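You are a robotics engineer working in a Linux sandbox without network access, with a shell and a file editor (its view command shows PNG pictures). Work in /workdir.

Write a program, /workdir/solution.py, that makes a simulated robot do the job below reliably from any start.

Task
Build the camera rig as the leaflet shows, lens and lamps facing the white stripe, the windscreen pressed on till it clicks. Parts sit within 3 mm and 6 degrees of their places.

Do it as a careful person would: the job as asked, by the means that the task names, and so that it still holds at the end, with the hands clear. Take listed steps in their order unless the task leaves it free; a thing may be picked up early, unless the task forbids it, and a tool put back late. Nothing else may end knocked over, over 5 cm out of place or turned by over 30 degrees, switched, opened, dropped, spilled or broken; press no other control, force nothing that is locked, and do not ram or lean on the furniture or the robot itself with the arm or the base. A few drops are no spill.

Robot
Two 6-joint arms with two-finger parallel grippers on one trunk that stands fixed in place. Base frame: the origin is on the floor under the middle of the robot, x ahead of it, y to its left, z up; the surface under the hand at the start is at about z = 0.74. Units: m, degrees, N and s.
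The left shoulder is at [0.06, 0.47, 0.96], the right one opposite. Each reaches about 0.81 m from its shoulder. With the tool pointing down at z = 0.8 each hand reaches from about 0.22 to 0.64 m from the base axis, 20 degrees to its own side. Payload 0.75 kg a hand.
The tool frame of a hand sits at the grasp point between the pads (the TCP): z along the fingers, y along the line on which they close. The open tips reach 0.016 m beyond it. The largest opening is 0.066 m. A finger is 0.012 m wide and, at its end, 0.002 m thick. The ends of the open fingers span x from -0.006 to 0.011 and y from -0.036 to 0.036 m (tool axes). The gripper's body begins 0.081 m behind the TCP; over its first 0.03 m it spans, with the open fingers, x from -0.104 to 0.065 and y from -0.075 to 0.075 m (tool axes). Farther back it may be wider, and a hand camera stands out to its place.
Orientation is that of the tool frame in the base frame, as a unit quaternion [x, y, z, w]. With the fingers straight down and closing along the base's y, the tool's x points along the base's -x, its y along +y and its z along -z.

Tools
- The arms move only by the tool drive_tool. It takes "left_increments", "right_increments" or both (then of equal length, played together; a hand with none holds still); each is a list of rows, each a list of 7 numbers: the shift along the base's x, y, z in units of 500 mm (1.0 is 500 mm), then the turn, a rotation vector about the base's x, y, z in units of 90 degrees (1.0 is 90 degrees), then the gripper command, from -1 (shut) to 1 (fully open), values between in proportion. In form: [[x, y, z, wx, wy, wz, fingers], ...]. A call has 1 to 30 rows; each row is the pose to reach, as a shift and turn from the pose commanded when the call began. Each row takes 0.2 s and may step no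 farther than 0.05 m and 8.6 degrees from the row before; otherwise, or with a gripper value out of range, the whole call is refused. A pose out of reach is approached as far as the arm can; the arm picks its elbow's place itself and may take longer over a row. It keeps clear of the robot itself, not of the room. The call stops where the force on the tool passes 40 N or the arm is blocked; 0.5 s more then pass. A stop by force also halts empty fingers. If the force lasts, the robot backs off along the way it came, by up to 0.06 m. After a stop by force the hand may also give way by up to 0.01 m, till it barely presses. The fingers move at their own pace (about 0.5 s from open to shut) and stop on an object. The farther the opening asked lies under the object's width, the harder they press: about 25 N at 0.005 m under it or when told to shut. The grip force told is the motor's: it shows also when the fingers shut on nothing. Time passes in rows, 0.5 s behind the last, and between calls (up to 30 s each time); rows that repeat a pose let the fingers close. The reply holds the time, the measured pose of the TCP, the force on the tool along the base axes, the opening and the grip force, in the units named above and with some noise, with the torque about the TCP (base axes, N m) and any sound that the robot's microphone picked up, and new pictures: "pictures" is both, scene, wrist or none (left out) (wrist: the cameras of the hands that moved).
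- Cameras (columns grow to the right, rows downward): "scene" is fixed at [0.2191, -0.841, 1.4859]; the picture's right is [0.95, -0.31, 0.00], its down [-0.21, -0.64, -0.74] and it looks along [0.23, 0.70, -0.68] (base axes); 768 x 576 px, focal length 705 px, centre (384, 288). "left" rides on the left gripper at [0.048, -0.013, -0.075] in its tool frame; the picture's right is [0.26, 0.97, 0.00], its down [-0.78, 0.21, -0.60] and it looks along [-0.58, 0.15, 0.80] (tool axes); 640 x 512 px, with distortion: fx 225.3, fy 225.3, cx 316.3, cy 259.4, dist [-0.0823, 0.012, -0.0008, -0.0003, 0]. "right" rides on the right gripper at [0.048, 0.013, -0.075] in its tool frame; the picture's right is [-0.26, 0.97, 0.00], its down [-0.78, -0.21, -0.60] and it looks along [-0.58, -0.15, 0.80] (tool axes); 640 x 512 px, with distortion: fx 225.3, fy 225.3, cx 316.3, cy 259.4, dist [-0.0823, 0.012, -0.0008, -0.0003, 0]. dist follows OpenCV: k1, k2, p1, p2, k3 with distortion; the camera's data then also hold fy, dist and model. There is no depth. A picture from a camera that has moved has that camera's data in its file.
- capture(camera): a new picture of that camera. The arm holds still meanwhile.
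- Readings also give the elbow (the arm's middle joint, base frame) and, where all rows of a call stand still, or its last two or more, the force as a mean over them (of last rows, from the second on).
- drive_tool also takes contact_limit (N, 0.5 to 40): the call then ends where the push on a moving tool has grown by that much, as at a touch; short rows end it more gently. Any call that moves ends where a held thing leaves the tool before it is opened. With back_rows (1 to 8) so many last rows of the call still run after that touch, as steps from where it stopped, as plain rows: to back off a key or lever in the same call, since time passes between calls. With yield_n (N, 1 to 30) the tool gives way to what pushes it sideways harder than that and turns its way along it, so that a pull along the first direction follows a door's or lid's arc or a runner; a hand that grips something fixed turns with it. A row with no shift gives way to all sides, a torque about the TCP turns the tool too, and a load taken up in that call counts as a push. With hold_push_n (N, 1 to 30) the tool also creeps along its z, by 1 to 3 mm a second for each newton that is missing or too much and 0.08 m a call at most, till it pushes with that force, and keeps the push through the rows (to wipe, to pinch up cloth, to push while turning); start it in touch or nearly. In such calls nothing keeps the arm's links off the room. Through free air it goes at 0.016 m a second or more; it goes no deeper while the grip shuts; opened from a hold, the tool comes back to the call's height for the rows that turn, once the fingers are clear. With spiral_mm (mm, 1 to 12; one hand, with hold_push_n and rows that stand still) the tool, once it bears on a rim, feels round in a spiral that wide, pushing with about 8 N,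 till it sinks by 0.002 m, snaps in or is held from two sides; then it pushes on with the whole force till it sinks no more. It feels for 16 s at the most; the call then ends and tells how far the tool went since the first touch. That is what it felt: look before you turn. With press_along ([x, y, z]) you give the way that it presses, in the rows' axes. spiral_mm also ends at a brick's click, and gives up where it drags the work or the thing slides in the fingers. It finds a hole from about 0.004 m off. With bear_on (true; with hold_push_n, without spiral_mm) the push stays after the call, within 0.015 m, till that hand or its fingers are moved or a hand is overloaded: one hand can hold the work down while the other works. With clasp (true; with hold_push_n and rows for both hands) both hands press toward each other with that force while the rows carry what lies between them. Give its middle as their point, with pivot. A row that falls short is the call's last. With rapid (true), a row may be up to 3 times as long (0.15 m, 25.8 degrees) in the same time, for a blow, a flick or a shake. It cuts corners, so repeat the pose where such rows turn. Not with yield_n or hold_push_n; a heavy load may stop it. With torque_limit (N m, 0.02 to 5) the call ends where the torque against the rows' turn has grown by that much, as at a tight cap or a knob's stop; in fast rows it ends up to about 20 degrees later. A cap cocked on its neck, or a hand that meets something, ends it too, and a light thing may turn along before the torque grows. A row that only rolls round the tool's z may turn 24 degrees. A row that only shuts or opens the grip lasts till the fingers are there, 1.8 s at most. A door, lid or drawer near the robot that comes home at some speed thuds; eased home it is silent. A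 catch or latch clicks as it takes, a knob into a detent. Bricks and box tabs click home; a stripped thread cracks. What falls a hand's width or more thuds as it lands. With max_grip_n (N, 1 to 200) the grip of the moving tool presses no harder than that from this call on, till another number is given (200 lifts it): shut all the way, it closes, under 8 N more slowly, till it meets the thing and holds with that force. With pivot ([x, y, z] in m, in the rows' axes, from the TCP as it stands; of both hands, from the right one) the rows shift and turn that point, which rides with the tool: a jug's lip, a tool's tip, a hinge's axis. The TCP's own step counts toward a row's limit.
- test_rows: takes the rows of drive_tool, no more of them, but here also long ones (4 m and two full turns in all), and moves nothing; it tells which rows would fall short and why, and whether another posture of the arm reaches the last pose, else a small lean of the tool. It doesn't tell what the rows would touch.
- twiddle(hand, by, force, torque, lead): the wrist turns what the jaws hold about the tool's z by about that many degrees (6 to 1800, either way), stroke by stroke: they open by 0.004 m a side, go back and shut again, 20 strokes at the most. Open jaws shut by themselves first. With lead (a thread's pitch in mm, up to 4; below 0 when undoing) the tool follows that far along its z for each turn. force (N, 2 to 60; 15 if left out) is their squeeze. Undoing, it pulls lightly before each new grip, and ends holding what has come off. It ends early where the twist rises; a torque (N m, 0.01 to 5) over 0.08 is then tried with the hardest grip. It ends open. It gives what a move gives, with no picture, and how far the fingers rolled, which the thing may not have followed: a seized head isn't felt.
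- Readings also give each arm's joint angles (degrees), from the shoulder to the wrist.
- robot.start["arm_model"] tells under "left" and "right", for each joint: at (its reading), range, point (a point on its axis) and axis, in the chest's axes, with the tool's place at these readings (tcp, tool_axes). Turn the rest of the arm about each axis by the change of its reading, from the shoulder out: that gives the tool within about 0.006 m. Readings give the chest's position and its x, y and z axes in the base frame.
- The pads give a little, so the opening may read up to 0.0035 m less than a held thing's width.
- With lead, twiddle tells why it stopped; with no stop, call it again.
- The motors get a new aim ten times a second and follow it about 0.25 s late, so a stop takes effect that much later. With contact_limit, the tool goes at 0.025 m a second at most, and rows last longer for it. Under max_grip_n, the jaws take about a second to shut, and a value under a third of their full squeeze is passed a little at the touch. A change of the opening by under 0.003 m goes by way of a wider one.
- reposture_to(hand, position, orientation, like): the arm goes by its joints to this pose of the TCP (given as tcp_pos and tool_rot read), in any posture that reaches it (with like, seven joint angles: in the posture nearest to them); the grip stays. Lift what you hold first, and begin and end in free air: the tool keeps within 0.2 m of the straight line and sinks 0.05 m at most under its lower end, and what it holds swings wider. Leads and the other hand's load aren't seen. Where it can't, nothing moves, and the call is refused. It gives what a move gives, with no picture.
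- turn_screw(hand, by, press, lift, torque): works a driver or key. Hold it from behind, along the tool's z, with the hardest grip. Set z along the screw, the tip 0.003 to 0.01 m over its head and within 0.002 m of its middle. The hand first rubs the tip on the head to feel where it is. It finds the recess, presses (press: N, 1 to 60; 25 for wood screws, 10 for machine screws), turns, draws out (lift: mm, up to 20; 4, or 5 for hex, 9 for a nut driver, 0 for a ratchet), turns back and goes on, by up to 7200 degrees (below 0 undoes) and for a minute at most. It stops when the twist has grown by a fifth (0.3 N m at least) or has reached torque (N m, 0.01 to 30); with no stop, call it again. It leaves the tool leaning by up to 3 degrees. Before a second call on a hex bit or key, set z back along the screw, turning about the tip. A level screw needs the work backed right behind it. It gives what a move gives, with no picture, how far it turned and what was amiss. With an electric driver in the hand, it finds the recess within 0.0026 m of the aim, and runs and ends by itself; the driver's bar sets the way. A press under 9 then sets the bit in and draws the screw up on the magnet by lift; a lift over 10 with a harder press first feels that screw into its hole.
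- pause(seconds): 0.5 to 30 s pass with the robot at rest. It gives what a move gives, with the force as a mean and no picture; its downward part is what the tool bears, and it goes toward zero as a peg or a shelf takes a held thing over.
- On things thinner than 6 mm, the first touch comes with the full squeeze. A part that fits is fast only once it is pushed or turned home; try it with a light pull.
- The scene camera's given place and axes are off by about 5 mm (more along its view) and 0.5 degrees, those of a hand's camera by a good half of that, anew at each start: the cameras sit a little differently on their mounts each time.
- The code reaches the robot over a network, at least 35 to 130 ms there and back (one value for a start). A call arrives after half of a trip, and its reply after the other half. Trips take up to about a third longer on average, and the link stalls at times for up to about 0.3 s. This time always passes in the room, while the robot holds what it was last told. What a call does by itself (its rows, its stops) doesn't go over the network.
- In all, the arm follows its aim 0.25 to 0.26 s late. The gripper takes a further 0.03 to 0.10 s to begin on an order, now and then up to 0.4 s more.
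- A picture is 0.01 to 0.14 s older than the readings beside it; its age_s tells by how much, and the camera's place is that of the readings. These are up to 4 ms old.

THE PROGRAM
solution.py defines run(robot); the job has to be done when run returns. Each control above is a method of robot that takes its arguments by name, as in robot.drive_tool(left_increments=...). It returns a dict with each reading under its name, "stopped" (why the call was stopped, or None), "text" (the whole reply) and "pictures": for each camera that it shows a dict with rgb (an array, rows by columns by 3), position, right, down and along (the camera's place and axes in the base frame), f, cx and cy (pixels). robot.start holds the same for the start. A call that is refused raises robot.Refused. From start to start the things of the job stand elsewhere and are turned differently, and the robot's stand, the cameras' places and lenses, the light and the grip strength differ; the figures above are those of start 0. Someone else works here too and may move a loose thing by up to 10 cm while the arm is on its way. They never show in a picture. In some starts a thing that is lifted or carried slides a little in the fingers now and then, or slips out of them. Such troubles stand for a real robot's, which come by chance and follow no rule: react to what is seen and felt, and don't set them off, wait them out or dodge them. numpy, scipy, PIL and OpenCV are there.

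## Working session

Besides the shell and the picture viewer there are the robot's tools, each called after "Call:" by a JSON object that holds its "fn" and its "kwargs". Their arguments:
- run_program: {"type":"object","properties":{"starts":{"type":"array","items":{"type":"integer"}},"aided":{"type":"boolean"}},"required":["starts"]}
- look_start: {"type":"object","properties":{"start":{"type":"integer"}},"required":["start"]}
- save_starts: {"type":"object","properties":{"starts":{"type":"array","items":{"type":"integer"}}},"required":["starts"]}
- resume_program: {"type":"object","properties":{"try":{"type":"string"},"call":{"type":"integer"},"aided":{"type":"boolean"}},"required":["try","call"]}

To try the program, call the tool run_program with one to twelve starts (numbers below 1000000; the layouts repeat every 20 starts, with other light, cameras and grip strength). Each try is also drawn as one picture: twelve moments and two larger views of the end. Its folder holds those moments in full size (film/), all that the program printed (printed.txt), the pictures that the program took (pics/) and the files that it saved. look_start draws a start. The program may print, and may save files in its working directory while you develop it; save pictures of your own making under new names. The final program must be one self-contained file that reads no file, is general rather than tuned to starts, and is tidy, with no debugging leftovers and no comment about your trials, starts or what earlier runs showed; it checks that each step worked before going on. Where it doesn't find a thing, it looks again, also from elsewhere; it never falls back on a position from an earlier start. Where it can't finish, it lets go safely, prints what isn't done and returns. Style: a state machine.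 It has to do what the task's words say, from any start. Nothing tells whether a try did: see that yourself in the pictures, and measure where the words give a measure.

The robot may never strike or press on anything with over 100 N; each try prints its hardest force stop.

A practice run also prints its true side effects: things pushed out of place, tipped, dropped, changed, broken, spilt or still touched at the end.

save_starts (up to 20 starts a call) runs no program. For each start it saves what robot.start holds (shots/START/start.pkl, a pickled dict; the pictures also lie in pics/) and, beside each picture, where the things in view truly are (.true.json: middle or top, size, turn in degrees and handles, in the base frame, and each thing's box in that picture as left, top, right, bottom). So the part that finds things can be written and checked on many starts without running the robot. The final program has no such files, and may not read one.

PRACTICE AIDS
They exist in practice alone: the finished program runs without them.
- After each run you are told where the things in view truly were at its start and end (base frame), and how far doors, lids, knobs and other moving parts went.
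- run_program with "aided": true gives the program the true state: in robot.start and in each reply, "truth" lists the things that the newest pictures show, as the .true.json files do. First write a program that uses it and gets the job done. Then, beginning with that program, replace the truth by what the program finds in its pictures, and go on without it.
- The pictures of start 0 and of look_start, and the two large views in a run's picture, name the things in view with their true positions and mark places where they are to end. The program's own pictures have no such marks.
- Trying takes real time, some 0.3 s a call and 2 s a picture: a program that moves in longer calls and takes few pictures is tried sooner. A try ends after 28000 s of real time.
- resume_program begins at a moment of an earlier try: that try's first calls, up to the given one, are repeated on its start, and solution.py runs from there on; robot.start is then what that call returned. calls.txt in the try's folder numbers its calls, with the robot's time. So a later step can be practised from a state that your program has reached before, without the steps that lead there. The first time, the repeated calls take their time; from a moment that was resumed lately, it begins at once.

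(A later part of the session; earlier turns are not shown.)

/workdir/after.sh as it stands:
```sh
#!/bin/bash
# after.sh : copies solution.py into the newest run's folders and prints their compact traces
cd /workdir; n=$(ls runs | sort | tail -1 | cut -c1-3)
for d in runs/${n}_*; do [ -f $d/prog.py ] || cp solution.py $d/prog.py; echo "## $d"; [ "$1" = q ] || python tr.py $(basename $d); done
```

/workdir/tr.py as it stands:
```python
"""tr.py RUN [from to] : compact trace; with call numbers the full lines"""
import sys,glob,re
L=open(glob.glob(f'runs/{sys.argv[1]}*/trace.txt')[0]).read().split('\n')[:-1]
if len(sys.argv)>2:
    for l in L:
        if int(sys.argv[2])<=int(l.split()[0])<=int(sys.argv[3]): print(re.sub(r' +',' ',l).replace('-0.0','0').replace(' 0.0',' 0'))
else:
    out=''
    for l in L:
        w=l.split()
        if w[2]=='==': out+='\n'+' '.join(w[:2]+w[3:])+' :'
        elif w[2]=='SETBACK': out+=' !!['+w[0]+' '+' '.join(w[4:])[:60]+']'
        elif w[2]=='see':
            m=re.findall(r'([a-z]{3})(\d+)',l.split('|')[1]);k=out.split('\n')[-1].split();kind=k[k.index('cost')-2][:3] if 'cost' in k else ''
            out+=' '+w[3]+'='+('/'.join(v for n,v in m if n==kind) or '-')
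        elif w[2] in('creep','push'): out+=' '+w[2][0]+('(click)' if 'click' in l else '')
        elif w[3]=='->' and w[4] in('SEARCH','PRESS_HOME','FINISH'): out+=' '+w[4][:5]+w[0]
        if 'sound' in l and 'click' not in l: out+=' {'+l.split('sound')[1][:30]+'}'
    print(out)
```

Call:
{"fn": "run_program", "kwargs": {"starts": [63], "aided": true}}

```text
start 63: the program ran to its end; ended at 122 s after 44 calls; force stops 0; side effects: none; picture: runs/011_start63/film.png
truly, at the start (base frame, m): rig base middle [0.445, -0.056, 0.751], turned -103.0 degrees; camera riser middle [0.269, -0.004, 0.758], turned 101.0 degrees; video camera middle [0.249, -0.167, 0.773], turned -65.0 degrees; blue battery middle [0.523, 0.27, 0.764], turned -136.0 degrees; memory drive middle [0.259, -0.282, 0.768], turned -91.0 degrees; microphone holder middle [0.398, -0.268, 0.757], turned -72.0 degrees; pencil microphone middle [0.535, 0.174, 0.772], turned 120.0 degrees; shutter remote middle [0.422, -0.406, 0.768], turned -26.0 degrees; lamp pole middle [0.313, 0.184, 0.788], turned -97.0 degrees; panel lamp middle [0.283, 0.419, 0.777], turned -11.0 degrees; amber filter middle [0.323, 0.274, 0.781], turned -97.0 degrees; blue battery middle [0.434, 0.272, 0.764], turned -150.0 degrees; lamp pole middle [0.329, -0.291, 0.788], turned -91.0 degrees; panel lamp middle [0.532, -0.312, 0.777], turned -144.0 degrees; amber filter middle [0.329, -0.381, 0.781], turned -91.0 degrees; blue battery middle [0.355, -0.488, 0.764], turned 15.0 degrees
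truly, at the end (base frame, m): rig base middle [0.445, -0.056, 0.751], turned -103.0 degrees; camera riser middle [0.444, -0.056, 0.772], turned 77.0 degrees; video camera middle [0.249, -0.167, 0.773], turned -65.0 degrees; blue battery middle [0.523, 0.27, 0.764], turned -136.0 degrees; memory drive middle [0.259, -0.282, 0.768], turned -91.0 degrees; microphone holder middle [0.398, -0.268, 0.757], turned -72.0 degrees; pencil microphone middle [0.535, 0.174, 0.772], turned 120.0 degrees; shutter remote middle [0.397, -0.132, 0.776], turned -103.0 degrees; lamp pole middle [0.313, 0.184, 0.788], turned -97.0 degrees; panel lamp middle [0.283, 0.419, 0.777], turned -11.0 degrees; amber filter middle [0.323, 0.274, 0.781], turned -97.0 degrees; blue battery middle [0.434, 0.272, 0.764], turned -150.0 degrees; lamp pole middle [0.329, -0.291, 0.788], turned -91.0 degrees; panel lamp middle [0.532, -0.312, 0.777], turned -144.0 degrees; amber filter middle [0.329, -0.381, 0.781], turned -91.0 degrees; blue battery middle [0.355, -0.488, 0.764], turned 15.0 degrees
camera: no way to take the part
camera: no way to take the part
Not done: camera, drive, camera battery, holder, microphone, windscreen, left pole, right pole, left lamp, right lamp, left battery, right battery, left filter, right filter
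clock 122 calls 44 real 178 cpu 45 {'camera': 7}
```

```bash
cd /workdir && ./after.sh
```

```text
## runs/011_start63

6 17 riser riser right cost 1.2 seats lean 10>10 w 38 : r6=84 r7=79 c c r8=71 r9=73 r10=72 c r11=72 c p r12=72 PRESS18 p p r13=74
23 70 remote remote right cost 0.1 seats lean 0>0 w 28 : r14=65 r15=53 c r16=55 r17=77 r18=76 c r19=76 c p r20=77 PRESS33 p p r21=72
38 97 camera camera right cost 1.4 seats lean 0>1 w 42 : r22=66 !![39 no way to take the part] SEARC39 r23=-
40 106 camera camera right cost 1.4 seats lean 0>1 w 42 : r24=65 !![41 no way to take the part] SEARC41 r25=-
42 113 camera camera right cost 1.4 seats lean 0>1 w 42 : r26=65 FINIS43
```

```bash
cd /workdir && ls && wc -l src/*.py && ls runs 2>/dev/null | head
```

```text
after.sh
build.py
camT.pkl
devhooks.py
devlog.py
ed.py
exp1.py
exp2.py
exp3.py
exp4.py
exp_common.py
fing.py
fit0.py
fit1.pkl
fit1.py
fit2.py
j1.py
j2.py
j3.py
k1.py
kin.py
ld.py
lib.py
mont.py
o1.py
o2.py
p1.py
p2.py
pics
rp.py
runs
s1.py
shapes0.py
shots
solution.py
src
start0
sv.py
t1.py
t2.py
t3.py
t4.py
t5.py
t6.py
t7.py
t8.py
t9.py
tones.pkl
tr.py
tv.py
v
vis0.py
   188 src/a_geometry.py
   281 src/b_shapes.py
   202 src/c_view.py
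   170 src/d_belief.py
   167 src/e_world.py
   237 src/f_finder.py
   354 src/g_planner.py
   148 src/h_arms.py
   401 src/i_job.py
  2148 total
002_start1
003_start0
004_start14
005_start14
006_start14
007_start14
007_start27
008_start14
009_start20
009_start21
```

```bash
cd /workdir && cat src/a_geometry.py src/b_shapes.py
```

```text
"""Builds the camera rig of the leaflet with two arms.

Every thing on the table has a wire model. One Kalman filter fits these models to the edges in
the pictures and learns at the same time how the hands and cameras differ from their readings.
A planner picks the hand and grasp for each part, with a stop on the table where one grasp won't
do. A state machine fetches, fits and checks the parts in the leaflet's order.
"""
import collections
import dataclasses
import enum
import functools
import itertools
from dataclasses import dataclass

import cv2
import numpy as np
from scipy.spatial import ConvexHull
from scipy.spatial.transform import Rotation

MM = 1e-3
DEG = np.pi / 180
TABLE_Z = 0.74
UP = np.array([0.0, 0.0, 1.0])
HANDS = ("left", "right")


# ---------------------------------------------------------------- poses

def turn(vector):
    return Rotation.from_rotvec(vector).as_matrix()


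def axis_turn(axis, angle):
    """Rotation matrices about a coordinate axis; the angle may be an array."""
    angle = np.asarray(angle, float)
    R = np.zeros(angle.shape + (3, 3))
    i, j = (axis + 1) % 3, (axis + 2) % 3
    R[..., axis, axis] = 1
    R[..., i, i] = R[..., j, j] = np.cos(angle)
    R[..., j, i] = np.sin(angle)
    R[..., i, j] = -R[..., j, i]
    return R


def rot_x(angle):
    return axis_turn(0, angle)


def rot_y(angle):
    return axis_turn(1, angle)


def rot_z(angle):
    return axis_turn(2, angle)


def pose(R=np.eye(3), p=(0.0, 0.0, 0.0)):
    p = np.asarray(p, float)
    T = np.zeros(np.broadcast_shapes(R.shape[:-2], p.shape[:-1]) + (4, 4))
    T[..., :3, :3], T[..., :3, 3], T[..., 3, 3] = R, p, 1
    return T


def inv(T):
    R = np.swapaxes(T[..., :3, :3], -1, -2)
    return pose(R, -(R @ T[..., :3, 3:])[..., 0])


def apply(T, points):
    """Points moved by a pose, or rows of points by each of a stack of poses."""
    return points @ np.swapaxes(T[..., :3, :3], -1, -2) + (T[:3, 3] if T.ndim == 2 else T[..., None, :3, 3])


def shifted(T, shift):
    return pose(T[..., :3, :3], T[..., :3, 3] + shift)


def backed(T, distance):
    """A tool pose drawn back along its fingers."""
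    return shifted(T, -distance * T[..., :3, 2])


def nudge(T, twist):
    """T shifted by twist[:3] and turned about its own origin by twist[3:]."""
    return pose(turn(twist[3:]) @ T[..., :3, :3], T[..., :3, 3] + twist[:3])


def gap(A, B):
    """The twist that nudges B to A."""
    return np.r_[A[:3, 3] - B[:3, 3], Rotation.from_matrix(A[:3, :3] @ B[:3, :3].T).as_rotvec()]


def lever(R, origin):
    """Maps a twist about origin, in the axes R, to a twist about the base frame's origin."""
    M = np.zeros((6, 6))
    M[:3, :3] = M[3:, 3:] = R
    M[:3, 3:] = np.cross(origin, R.T).T
    return M


def unit(v):
    return v / np.maximum(norm(v), 1e-12)[..., None]


def norm(v):
    return np.sqrt(np.einsum("...i,...i", v, v))


def spread(*sigmas):
    """Six standard deviations, three in mm and three in degrees, in SI units."""
    values = np.repeat(sigmas, 3) if len(sigmas) == 2 else np.array(sigmas, float)
    return values * np.repeat([MM, DEG], 3)


def aimed(heading, tilt):
    """The tool's rotation with the fingers leaning from straight down toward a heading."""
    return rot_z(heading) @ rot_y(np.pi - np.asarray(tilt))


# ---------------------------------------------------------------- arm kinematics

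UPPER_ARM = np.array([0.0595, 0.0, 0.3])
FOREARM = 0.3
HAND_LENGTH = 0.1998
JOINT_LOW = np.array([-60, -70, 27, -130, 10, -171]) * DEG      # the part of each joint's range that is used
JOINT_HIGH = np.array([110, 67, 160, 130, 118, 171]) * DEG


class Chain:
    """Kinematics of one arm. Joint vectors and poses may be stacked."""

    def __init__(self, shoulder, sign):
        self.shoulder, self.sign = np.array(shoulder, float), sign

    def frames(self, q):
        """Elbow, wrist, tool pose and the six joint axes."""
        s = self.sign
        waist = rot_z(s * q[..., 0])
        upper = waist @ rot_y(q[..., 1])
        fore = upper @ rot_y(q[..., 2])
        rolled = fore @ rot_z(s * q[..., 3])
        R = rolled @ rot_y(q[..., 4]) @ rot_z(s * q[..., 5])
        elbow = self.shoulder + upper @ UPPER_ARM
        wrist = elbow + fore[..., 2] * FOREARM
        axes = [s * waist[..., 2], waist[..., 1], waist[..., 1], s * fore[..., 2], rolled[..., 1], s * R[..., 2]]
        return elbow, wrist, pose(R, wrist + R[..., 2] * HAND_LENGTH), np.stack(axes, -2)

    def forward(self, q):
        return self.frames(q)[2]

    def pivots(self, elbow, wrist):
        return np.stack(np.broadcast_arrays(self.shoulder, self.shoulder, elbow, wrist, wrist, wrist), -2)

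    def jacobian(self, q, point=None):
        """Twist per joint, about the TCP or another point that rides with the tool."""
        elbow, wrist, T, axes = self.frames(q)
        point = T[:3, 3] if point is None else point
        return np.r_[np.cross(axes, point - self.pivots(elbow, wrist)).T, axes.T]

    def weight_torque(self, q):
        """Rough torque of the arm's own weight on each joint."""
        elbow, wrist, T, axes = self.frames(q)
        links = ((0.8, (self.shoulder + elbow) / 2, 2), (0.7, (elbow + wrist) / 2, 3),
                 (1.0, wrist + T[..., :3, :3] @ [-0.01, 0, 0.09], 6))
        pivots, sideways = self.pivots(elbow, wrist), np.cross(axes, UP)
        return sum(9.81 * mass * ((centre[..., None, :] - pivots) * sideways).sum(-1) * (np.arange(6) < joints)
                   for mass, centre, joints in links)

    def inverse(self, T):
        """Joint angles with the elbow up; NaN where the pose is out of reach."""
        w = T[..., :3, 3] - T[..., :3, 2] * HAND_LENGTH - self.shoulder
        upper, offset = norm(UPPER_ARM), np.arctan2(UPPER_ARM[0], UPPER_ARM[2])
        cosine = (norm(w) ** 2 - upper ** 2 - FOREARM ** 2) / (2 * upper * FOREARM)
        cosine = np.where(np.abs(cosine) <= 1, cosine, np.nan)
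        bend = np.arccos(cosine)
        waist = np.arctan2(w[..., 1], w[..., 0])
        shoulder = (np.arctan2(norm(w[..., :2]), w[..., 2]) - offset
                    - np.arctan2(FOREARM * np.sin(bend), upper + FOREARM * cosine))
        M = np.swapaxes(rot_z(waist) @ rot_y(shoulder + bend + offset), -1, -2) @ T[..., :3, :3]
        return np.stack([self.sign * waist, shoulder, bend + offset,
                         self.sign * np.arctan2(M[..., 1, 2], M[..., 0, 2]),
                         np.arccos(M[..., 2, 2].clip(-1, 1)),
                         self.sign * np.arctan2(M[..., 2, 1], -M[..., 2, 0])], -1)

    @staticmethod
    def leeway(q):
        """Smallest distance of a joint from its limit or from a singular posture."""
        return np.nan_to_num(np.minimum(q - JOINT_LOW, JOINT_HIGH - q).min(-1), nan=-1.0)


# ---------------------------------------------------------------- models of the things (mm)

def rect(width, depth, z, x=0.0, y=0.0):
    return np.array([[x + i * width / 2, y + j * depth / 2, z] for i, j in ((-1, -1), (1, -1), (1, 1), (-1, 1))])


def ring(radius, z, x=0.0, y=0.0, corners=20):
    angles = np.arange(corners) * 2 * np.pi / corners
    return np.c_[x + radius * np.cos(angles), y + radius * np.sin(angles), np.full(corners, z)]


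def upright(points):
    """A flat outline stood up to face along y."""
    return points[:, [0, 2, 1]]


def box_corners(box):
    return np.array(list(itertools.product(*box.T)))


def evenly(weights, count):
    """So many indices, spread in proportion to the weights."""
    return np.searchsorted(np.cumsum(weights), (np.arange(count) + 0.5) / count * weights.sum())


class Shape:
    """A thing made of convex solids and pockets. Its foot is at z = 0 and its front faces -y."""

    def __init__(self, symmetry=1):
        self.symmetry = symmetry        # turns about z that leave it the same; 0 for a round thing
        self.edges = np.zeros((0, 2, 3))
        self.solids, self.tubes, self.boxes = [], [], []
        self.spots, self.tones = np.zeros((0, 3)), np.zeros(0, int)
        self.templates = {}

    def lines(self, starts, ends):
        self.edges = np.r_[self.edges, np.stack([starts, ends], 1) * MM]
        return self

    def outline(self, points):
        return self.lines(points, np.roll(points, -1, 0))

    def solid(self, points, sign=1):
        self.solids.append((np.unique(ConvexHull(points * MM).equations.round(7), axis=0), sign))
        if sign > 0:
            self.boxes.append(np.array([points.min(0), points.max(0)]) * MM)
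        return self

    def spot(self, points, tone):
        self.spots = np.r_[self.spots, np.reshape(points, (-1, 3)) * MM]
        self.tones = np.r_[self.tones, np.full(len(self.spots) - len(self.tones), TONES.index(tone))]
        return self

    def patch(self, corners, tone, margin=0.0):
        """Colour samples on a quadrilateral; they replace those that lay there."""
        if margin:
            inside = ((self.spots > (corners.min(0) - margin) * MM) & (self.spots < (corners.max(0) + margin) * MM))
            self.spots, self.tones = self.spots[~inside.all(1)], self.tones[~inside.all(1)]
        if tone:
            sides = corners[[1, 3]] - corners[0]
            a, b = ((np.arange(n) + 0.5) / n for n in np.ceil(np.sqrt(norm(sides)) / 1.8).astype(int))
            self.spot(corners[0] + a[:, None, None] * sides[0] + b[:, None] * sides[1], tone)
        return self

    def decal(self, corners, tone):
        return self.outline(corners).patch(corners, tone, 2.5)

    def box(self, width, depth, z0, z1, tone, bevel=0.0, x=0.0, y=0.0):
        """A box; a bevel pulls the visible edges in."""
        low, high = rect(width, depth, z0, x, y), rect(width, depth, z1, x, y)
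        self.solid(np.r_[rect(width - 2 * bevel, depth - 2 * bevel, z0 + bevel, x, y),
                         rect(width - 2 * bevel, depth - 2 * bevel, z1 - bevel, x, y)])
        self.boxes[-1] = np.array([low[0], high[2]]) * MM
        for face in [low, high] + [np.array([low[i], low[i - 1], high[i - 1], high[i]]) for i in range(4)]:
            self.patch(face, tone)
        low, high = (rect(width - 2 * bevel, depth - 2 * bevel, z, x, y) for z in (z0 + bevel, z1 - bevel))
        return self.outline(low).outline(high).lines(low, high)

    def pocket(self, width, depth, floor, top, x=0.0, y=0.0, chamfer=1.0, tone=None):
        throat = rect(width, depth, top - chamfer, x, y)
        mouth = rect(width + 2 * chamfer, depth + 2 * chamfer, top, x, y)
        self.solid(np.r_[rect(width, depth, floor, x, y), throat], -1).outline(throat)
        if chamfer:
            self.solid(np.r_[throat, mouth], -1).outline(mouth)
        return self.patch(mouth, tone, 1.0)

    def tube(self, low, high, tone):
        """A cylinder or cone between two rings."""
        centres = low.mean(0), high.mean(0)
        self.tubes.append(tuple(v * MM for v in (*centres, norm(low[0] - centres[0]), norm(high[0] - centres[1]))))
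        self.spot([low[::2] * t + high[::2] * (1 - t) for t in (0.25, 0.5, 0.75)], tone)
        self.spot([(end[::5] + end.mean(0)) / 2 for end in (low, high)], tone)
        return self.outline(low).outline(high).solid(np.r_[low, high])

    @property
    def bounds(self):
        boxes = np.array(self.boxes)
        return boxes[:, 0].min(0), boxes[:, 1].max(0)

    @property
    def centre(self):
        return np.mean(self.bounds, 0)

    @property
    def radius(self):
        low, high = self.bounds
        return norm(high - low) / 2

    def edges_from(self, eye):
        """Fixed edges and the outlines of the round surfaces as seen from the eye."""
        edges = [self.edges]
        for a, b, radius_a, radius_b in self.tubes:
            axis = unit(b - a)
            radial = (eye - a) - axis * ((eye - a) @ axis)
            cosine = min(radius_a / max(norm(radial), 1e-9), 0.99)
            for side in (1, -1):
                n = unit(radial) * cosine + side * np.cross(axis, unit(radial)) * np.sqrt(1 - cosine ** 2)
                edges.append([[a + n * radius_a, b + n * radius_b]])
        return np.concatenate(edges)

    def hides(self, eye, points, depth=0.5 * MM):
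        """Whether the sight lines to the points run through the thing."""
        rays, through = points - eye, np.zeros(len(points))
        for planes, sign in self.solids:
            slope = rays @ planes[:, :3].T
            slope[np.abs(slope) < 1e-12] = 1e-12
            t = -(planes[:, :3] @ eye + planes[:, 3]) / slope
            enter, leave = np.where(slope < 0, t, 0).max(1), np.where(slope > 0, t, 1).min(1)
            through += sign * (leave.clip(None, 1) - enter.clip(0)).clip(0)
        return through * norm(rays) > depth

    def rests(self):
        """The ways it can lie on a flat surface, with its middle over the origin; upright comes first."""
        sides = [rot_z(k * np.pi / 2) for k in range(4 // (self.symmetry or 4))]
        turns = [np.eye(3), *(rot_x(np.pi / 2) @ side for side in sides), rot_x(np.pi)]
        corners = box_corners(np.array(self.bounds) * [[1, 1, 0], [1, 1, 1]])
        return [pose(R, -np.r_[(R @ self.boxes[0].mean(0))[:2], (corners @ R[2]).min()]) for R in turns]

    def template(self, heading, height):
        """A fixed number of edge samples and colour spots, as seen from a direction (in steps of 15 degrees)."""
        if (heading, height) not in self.templates:
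            direction = rot_z(heading * 15 * DEG) @ rot_y(-height * 15 * DEG) @ [1, 0, 0]
            distance = 0.3 + 2 * self.radius
            eye = self.centre + distance * direction
            points, along, weights = self.edge_samples(eye, self.radius / distance / 10)
            some = evenly(np.sqrt(weights), 60)
            shown = ~self.hides(eye, self.spots, 1.2 * MM) + 1e-9
            spots = evenly(shown / np.sqrt(np.bincount(self.tones, shown)[self.tones]), 24)
            self.templates[heading, height] = np.r_[points[some], self.spots[spots]], along[some], self.tones[spots]
        return self.templates[heading, height]

    def edge_samples(self, eye, spacing):
        """Visible points on the edges, an angle `spacing` apart, with the edges' directions and weights."""
        edges = self.edges_from(eye)
        along = edges[:, 1] - edges[:, 0]
        counts = np.ceil(norm(along) / norm(edges.mean(1) - eye) / spacing).astype(int).clip(1, 70)
        which = np.repeat(np.arange(len(edges)), counts)
        t = (np.arange(len(which)) - np.repeat(np.cumsum(counts) - counts, counts) + 0.5) / counts[which]
        points, along = edges[which, 0] + along[which] * t[:, None], unit(along)[which]
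        keep = ~self.hides(eye, points) & (norm(np.cross(along, unit(points - eye))) > 0.2)
        return points[keep], along[keep], 1 / (1 + counts[which[keep]] / 6)


# Colours against the table's, as ranges of three logarithms: brightness, red over blue, green over both.
TONE_RANGES = {
    "dark": ((-9, -0.7), (-0.22, 0.15), (-0.08, 0.08)), "grey": ((-1.3, -0.2), (-0.2, -0.025), (-0.05, 0.05)),
    "white": ((-0.45, 9), (-0.2, 0.12), (-0.06, 0.06)), "pale": ((-0.8, 9), (-0.15, 0.55), (-0.06, 0.1)),
    "red": ((-9, 0), (0.15, 9), (-9, -0.11)), "blue": ((-9, 0), (-9, -0.22), (-0.3, 0.02)),
    "green": ((-9, 0), (-0.6, 0.2), (0.18, 9)), "amber": ((-9, 0.3), (0.75, 9), (0.06, 9)),
    "orange": ((-9, 0), (0.75, 9), (-0.05, 9)), "wood": ((-1.3, 0.1), (0.25, 0.75), (0, 0.13)),
    "glass": ((-1.25, 0), (0.08, 0.55), (0, 0.2))}
TONES = tuple(TONE_RANGES)


def rack(side):
    shape = Shape().box(170, 130, 0, 18, "wood")
    shape.pocket(19, 19, 6, 18, 50 * side, 40, 0).pocket(70, 5, 6, 18, -40 * side, 40, 0)
    if side > 0:
        shape.outline(ring(11, 18, 60, -30.5))
        return shape.pocket(35, 17.5, 6, 18, 5, -30.5, 0).pocket(35, 17.5, 6, 18, -55, -30.5, 0)
    shape.pocket(24, 12, 6, 18, -58.5, -30.5, 0)
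    return shape.pocket(30, 17, 6, 18, 0, -30.5, 0).pocket(35, 17, 6, 18, 58, -30.5, 0)


def on_leaflet(points):
    """A flat outline laid on the leaning leaflet."""
    return points @ rot_x(60.3 * DEG).T - [0, 96, 0]


def make_shapes():
    base = Shape().box(340, 120, 0, 22, "dark", 0.2).decal(rect(330, 10, 22.1, 0, -52), "white")
    base.pocket(50.8, 38.8, 14, 22).pocket(28.8, 14.8, 8, 22, 85, -30.5)
    base.pocket(16.8, 16.8, 4, 22, -135).pocket(16.8, 16.8, 4, 22, 135)

    camera = Shape().box(118, 42, 0, 66, "dark", 0.2)
    camera.tube(upright(ring(23.4, -21, 0, 35)), upright(ring(23.4, -51, 0, 35)), "dark")
    camera.boxes[1:] = [np.array([[-a, -51, 35 - b], [a, -21, 35 + b]]) * MM
                        for a, b in ((25, 11), (22.5, 18), (18, 22.5), (11, 25))]
    camera.pocket(33.8, 15.8, 36, 66, 36).pocket(18.8, 18.8, 52, 66).pocket(22.8, 10.8, 44, 66, -40)

    lamp = Shape().box(80, 36, 18, 74, "dark", 0.1).box(31.4, 31.4, 0, 18, "dark")
    lamp.pocket(33.8, 15.8, 40, 74, 0, 5).pocket(68.8, 3.8, 24, 74, 0, -11.3)
    lamp.outline(upright(rect(60, 36, -18.05, 0, 49))).patch(upright(rect(60, 36, -18.05, 0, 49)), "glass", 1.0)

    holder = Shape(4).box(28, 28, 14, 34, "grey", 0.1).box(18, 18, 0, 14, "grey")
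    holder.outline(ring(10.4, 33)).solid(np.r_[ring(10.4, 18), ring(11.4, 34)], -1).patch(rect(18, 18, 34), None, 2.0)

    remote = Shape(2).box(28, 14, 0, 56, "white", 0.7)
    for y in (-7.1, 7.1):
        remote.outline(upright(ring(6.8, y, 0, 41, 12))).patch(upright(rect(14, 14, y, 0, 41)), None, 2.0)
        remote.patch(upright(rect(9, 9, y, 0, 41)), "red")

    sheet, drawing = on_leaflet(rect(420, 300, 0, 0, 154.5)), on_leaflet(rect(143, 50, 0, 118.5, 48))
    leaflet = Shape().outline(sheet).outline(drawing).solid(on_leaflet(np.r_[rect(410, 290, 0, 0, 154.5),
                                                                             rect(410, 290, -2, 0, 154.5)]))
    leaflet.boxes = [np.array([[-210, z * 0.57 - 96, z], [210, 96, z + 22]]) * MM for z in range(0, 265, 22)]
    plan = Shape().outline(drawing).patch(drawing, "dark").patch(on_leaflet(rect(143, 8, 0, 118.5, 16)), "white")
    plan.patch(on_leaflet(rect(143, 8, 0, 118.5, 80)), "white").boxes.append(drawing[::2] * MM)

    return {
        "leaflet": leaflet, "plan": plan, "base": base, "camera": camera, "lamp": lamp, "holder": holder, "remote": remote,
        "left rack": rack(1), "right rack": rack(-1),
        "riser": Shape(2).box(50, 38, 0, 25, "red", 0.1).patch(rect(30, 18, 25), None, 2.0)
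                         .box(30, 18, 25, 36, "pale", 0.3),
        "battery": Shape(2).box(33, 15, 0, 48, "blue", 0.4).decal(rect(24.3, 8.2, 47.8), "white"),
        "drive": Shape(2).box(22, 10, 0, 44, "orange", 0.4),
        "microphone": Shape(0).tube(ring(9.9, 0), ring(9.9, 46), "pale").tube(ring(9.9, 46), ring(9.8, 63.5), "dark"),
        "windscreen": Shape(0).tube(ring(18, 0), ring(18, 33), "green").tube(ring(18, 33), ring(11, 40), "green"),
        "pole": Shape(4).box(16, 16, 0, 85, "pale", 0.35),
        "filter": Shape(2).box(68, 3, 0, 54, "amber").box(29.5, 6, 54, 70, "amber", 0.15),
    }


SHAPES = make_shapes()

# What stands in the racks: kind and the place of its foot.
RACK_STOCK = {"left rack": (("pole", (50, 40, 6)), ("filter", (-40, 40, 6))),
              "right rack": (("pole", (-50, 40, 6)), ("filter", (40, 40, 6)), ("drive", (-58.5, -30.5, 6)))}
STOCK = {"base": 1, "left rack": 1, "right rack": 1, "leaflet": 1, "camera": 1, "lamp": 2, "riser": 1, "windscreen": 1,
         "battery": 3, "holder": 1, "microphone": 1, "remote": 1, "pole": 2, "filter": 2, "drive": 1}

# A finger in the tool's axes with its pad at y = 0: two convex hulls, and its sharp edges.
FINGER_HULLS = (
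    np.array([[-1, -0.3, 17], [12, -0.3, 17], [-1, 2.5, 17], [12, 2.5, 17],
              [-22, 5, -40], [23, 3, -42], [-22, 12, -40], [-13, 24, -42], [19, 24, -42]]) * MM,
    np.array([[-22, 5, -40], [23, 3, -42], [28, 4, -48], [30, 5, -57], [22, 6, -75], [-22, 6, -62], [-19, 6, -75],
              [23, 24, -42], [28, 25, -48], [30, 26, -57], [20, 33, -75], [-15, 33, -75]]) * MM)
FINGER_EDGES = np.array([[[10.9, 0.55, 16.4], [1.45, 0.28, 15.75]], [[-1.13, 0.14, 15.55], [-20.7, 5.52, -38.8]],
                         [[9.29, 1.24, 13.9], [16.2, 15.7, -20.0]]])


def sphere_grid(xs, ys, zs, radius):
    return [(x, y, z, radius) for x in xs for y in ys for z in zs]


# Spheres (x, y, z, radius) that fill a finger, and the rest of the hand.
FINGER_SPHERES = np.array(
    sphere_grid((2, 6, 10), (1.2,), (15,), 1.2) + sphere_grid((0, 5, 10), (2.7,), (9,), 2.5)
    + sphere_grid((-2, 4, 10), (5,), (1,), 3.7) + sphere_grid((-5, 3, 10), (7.5,), (-9,), 5)
    + sphere_grid((-8, 1, 10), (10.5,), (-22,), 7.5) + sphere_grid((-11, 1, 13), (15,), (-39,), 10)
    + sphere_grid((-8, 16), (19,), (-60,), 14)) * MM
HAND_SPHERES = np.array(
    sphere_grid((-20, 20), (-55, -28, 0, 28, 55), (-100,), 21) + sphere_grid((-85, -55), (-15, 15), (-102, -132), 21)
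    + sphere_grid((48,), (-12, 12), (-92,), 19) + sphere_grid((0,), (-35, 35), (-130,), 38)
    + sphere_grid((0,), (0,), (-165, -205), 42)) * MM
PLATFORM = np.array([[-0.25, -0.61, 0.78], [0.18, 0.61, 0.835]])        # the plate that the arms stand on
BOTH_FINGERS = np.array([[1, 1, 1], [1, -1, 1]])


def on_fingers(points, opening):
    """Points of the finger model on both fingers, in the tool's axes."""
    return np.stack([(points + [0, opening / 2, 0]) * side for side in BOTH_FINGERS])


def hand_spheres(openings):
    """Centres and radii of the spheres of a whole hand, for one opening or several; the body has a margin."""
    spheres = np.r_[FINGER_SPHERES, FINGER_SPHERES * [1, -1, 1, 1], HAND_SPHERES + [0, 0, 0, 4 * MM]]
    side = np.repeat([1, -1, 0], [len(FINGER_SPHERES), len(FINGER_SPHERES), len(HAND_SPHERES)])
    return spheres[:, :3] + np.multiply.outer(openings, np.outer(side, [0, 0.5, 0])), spheres[:, 3]
```

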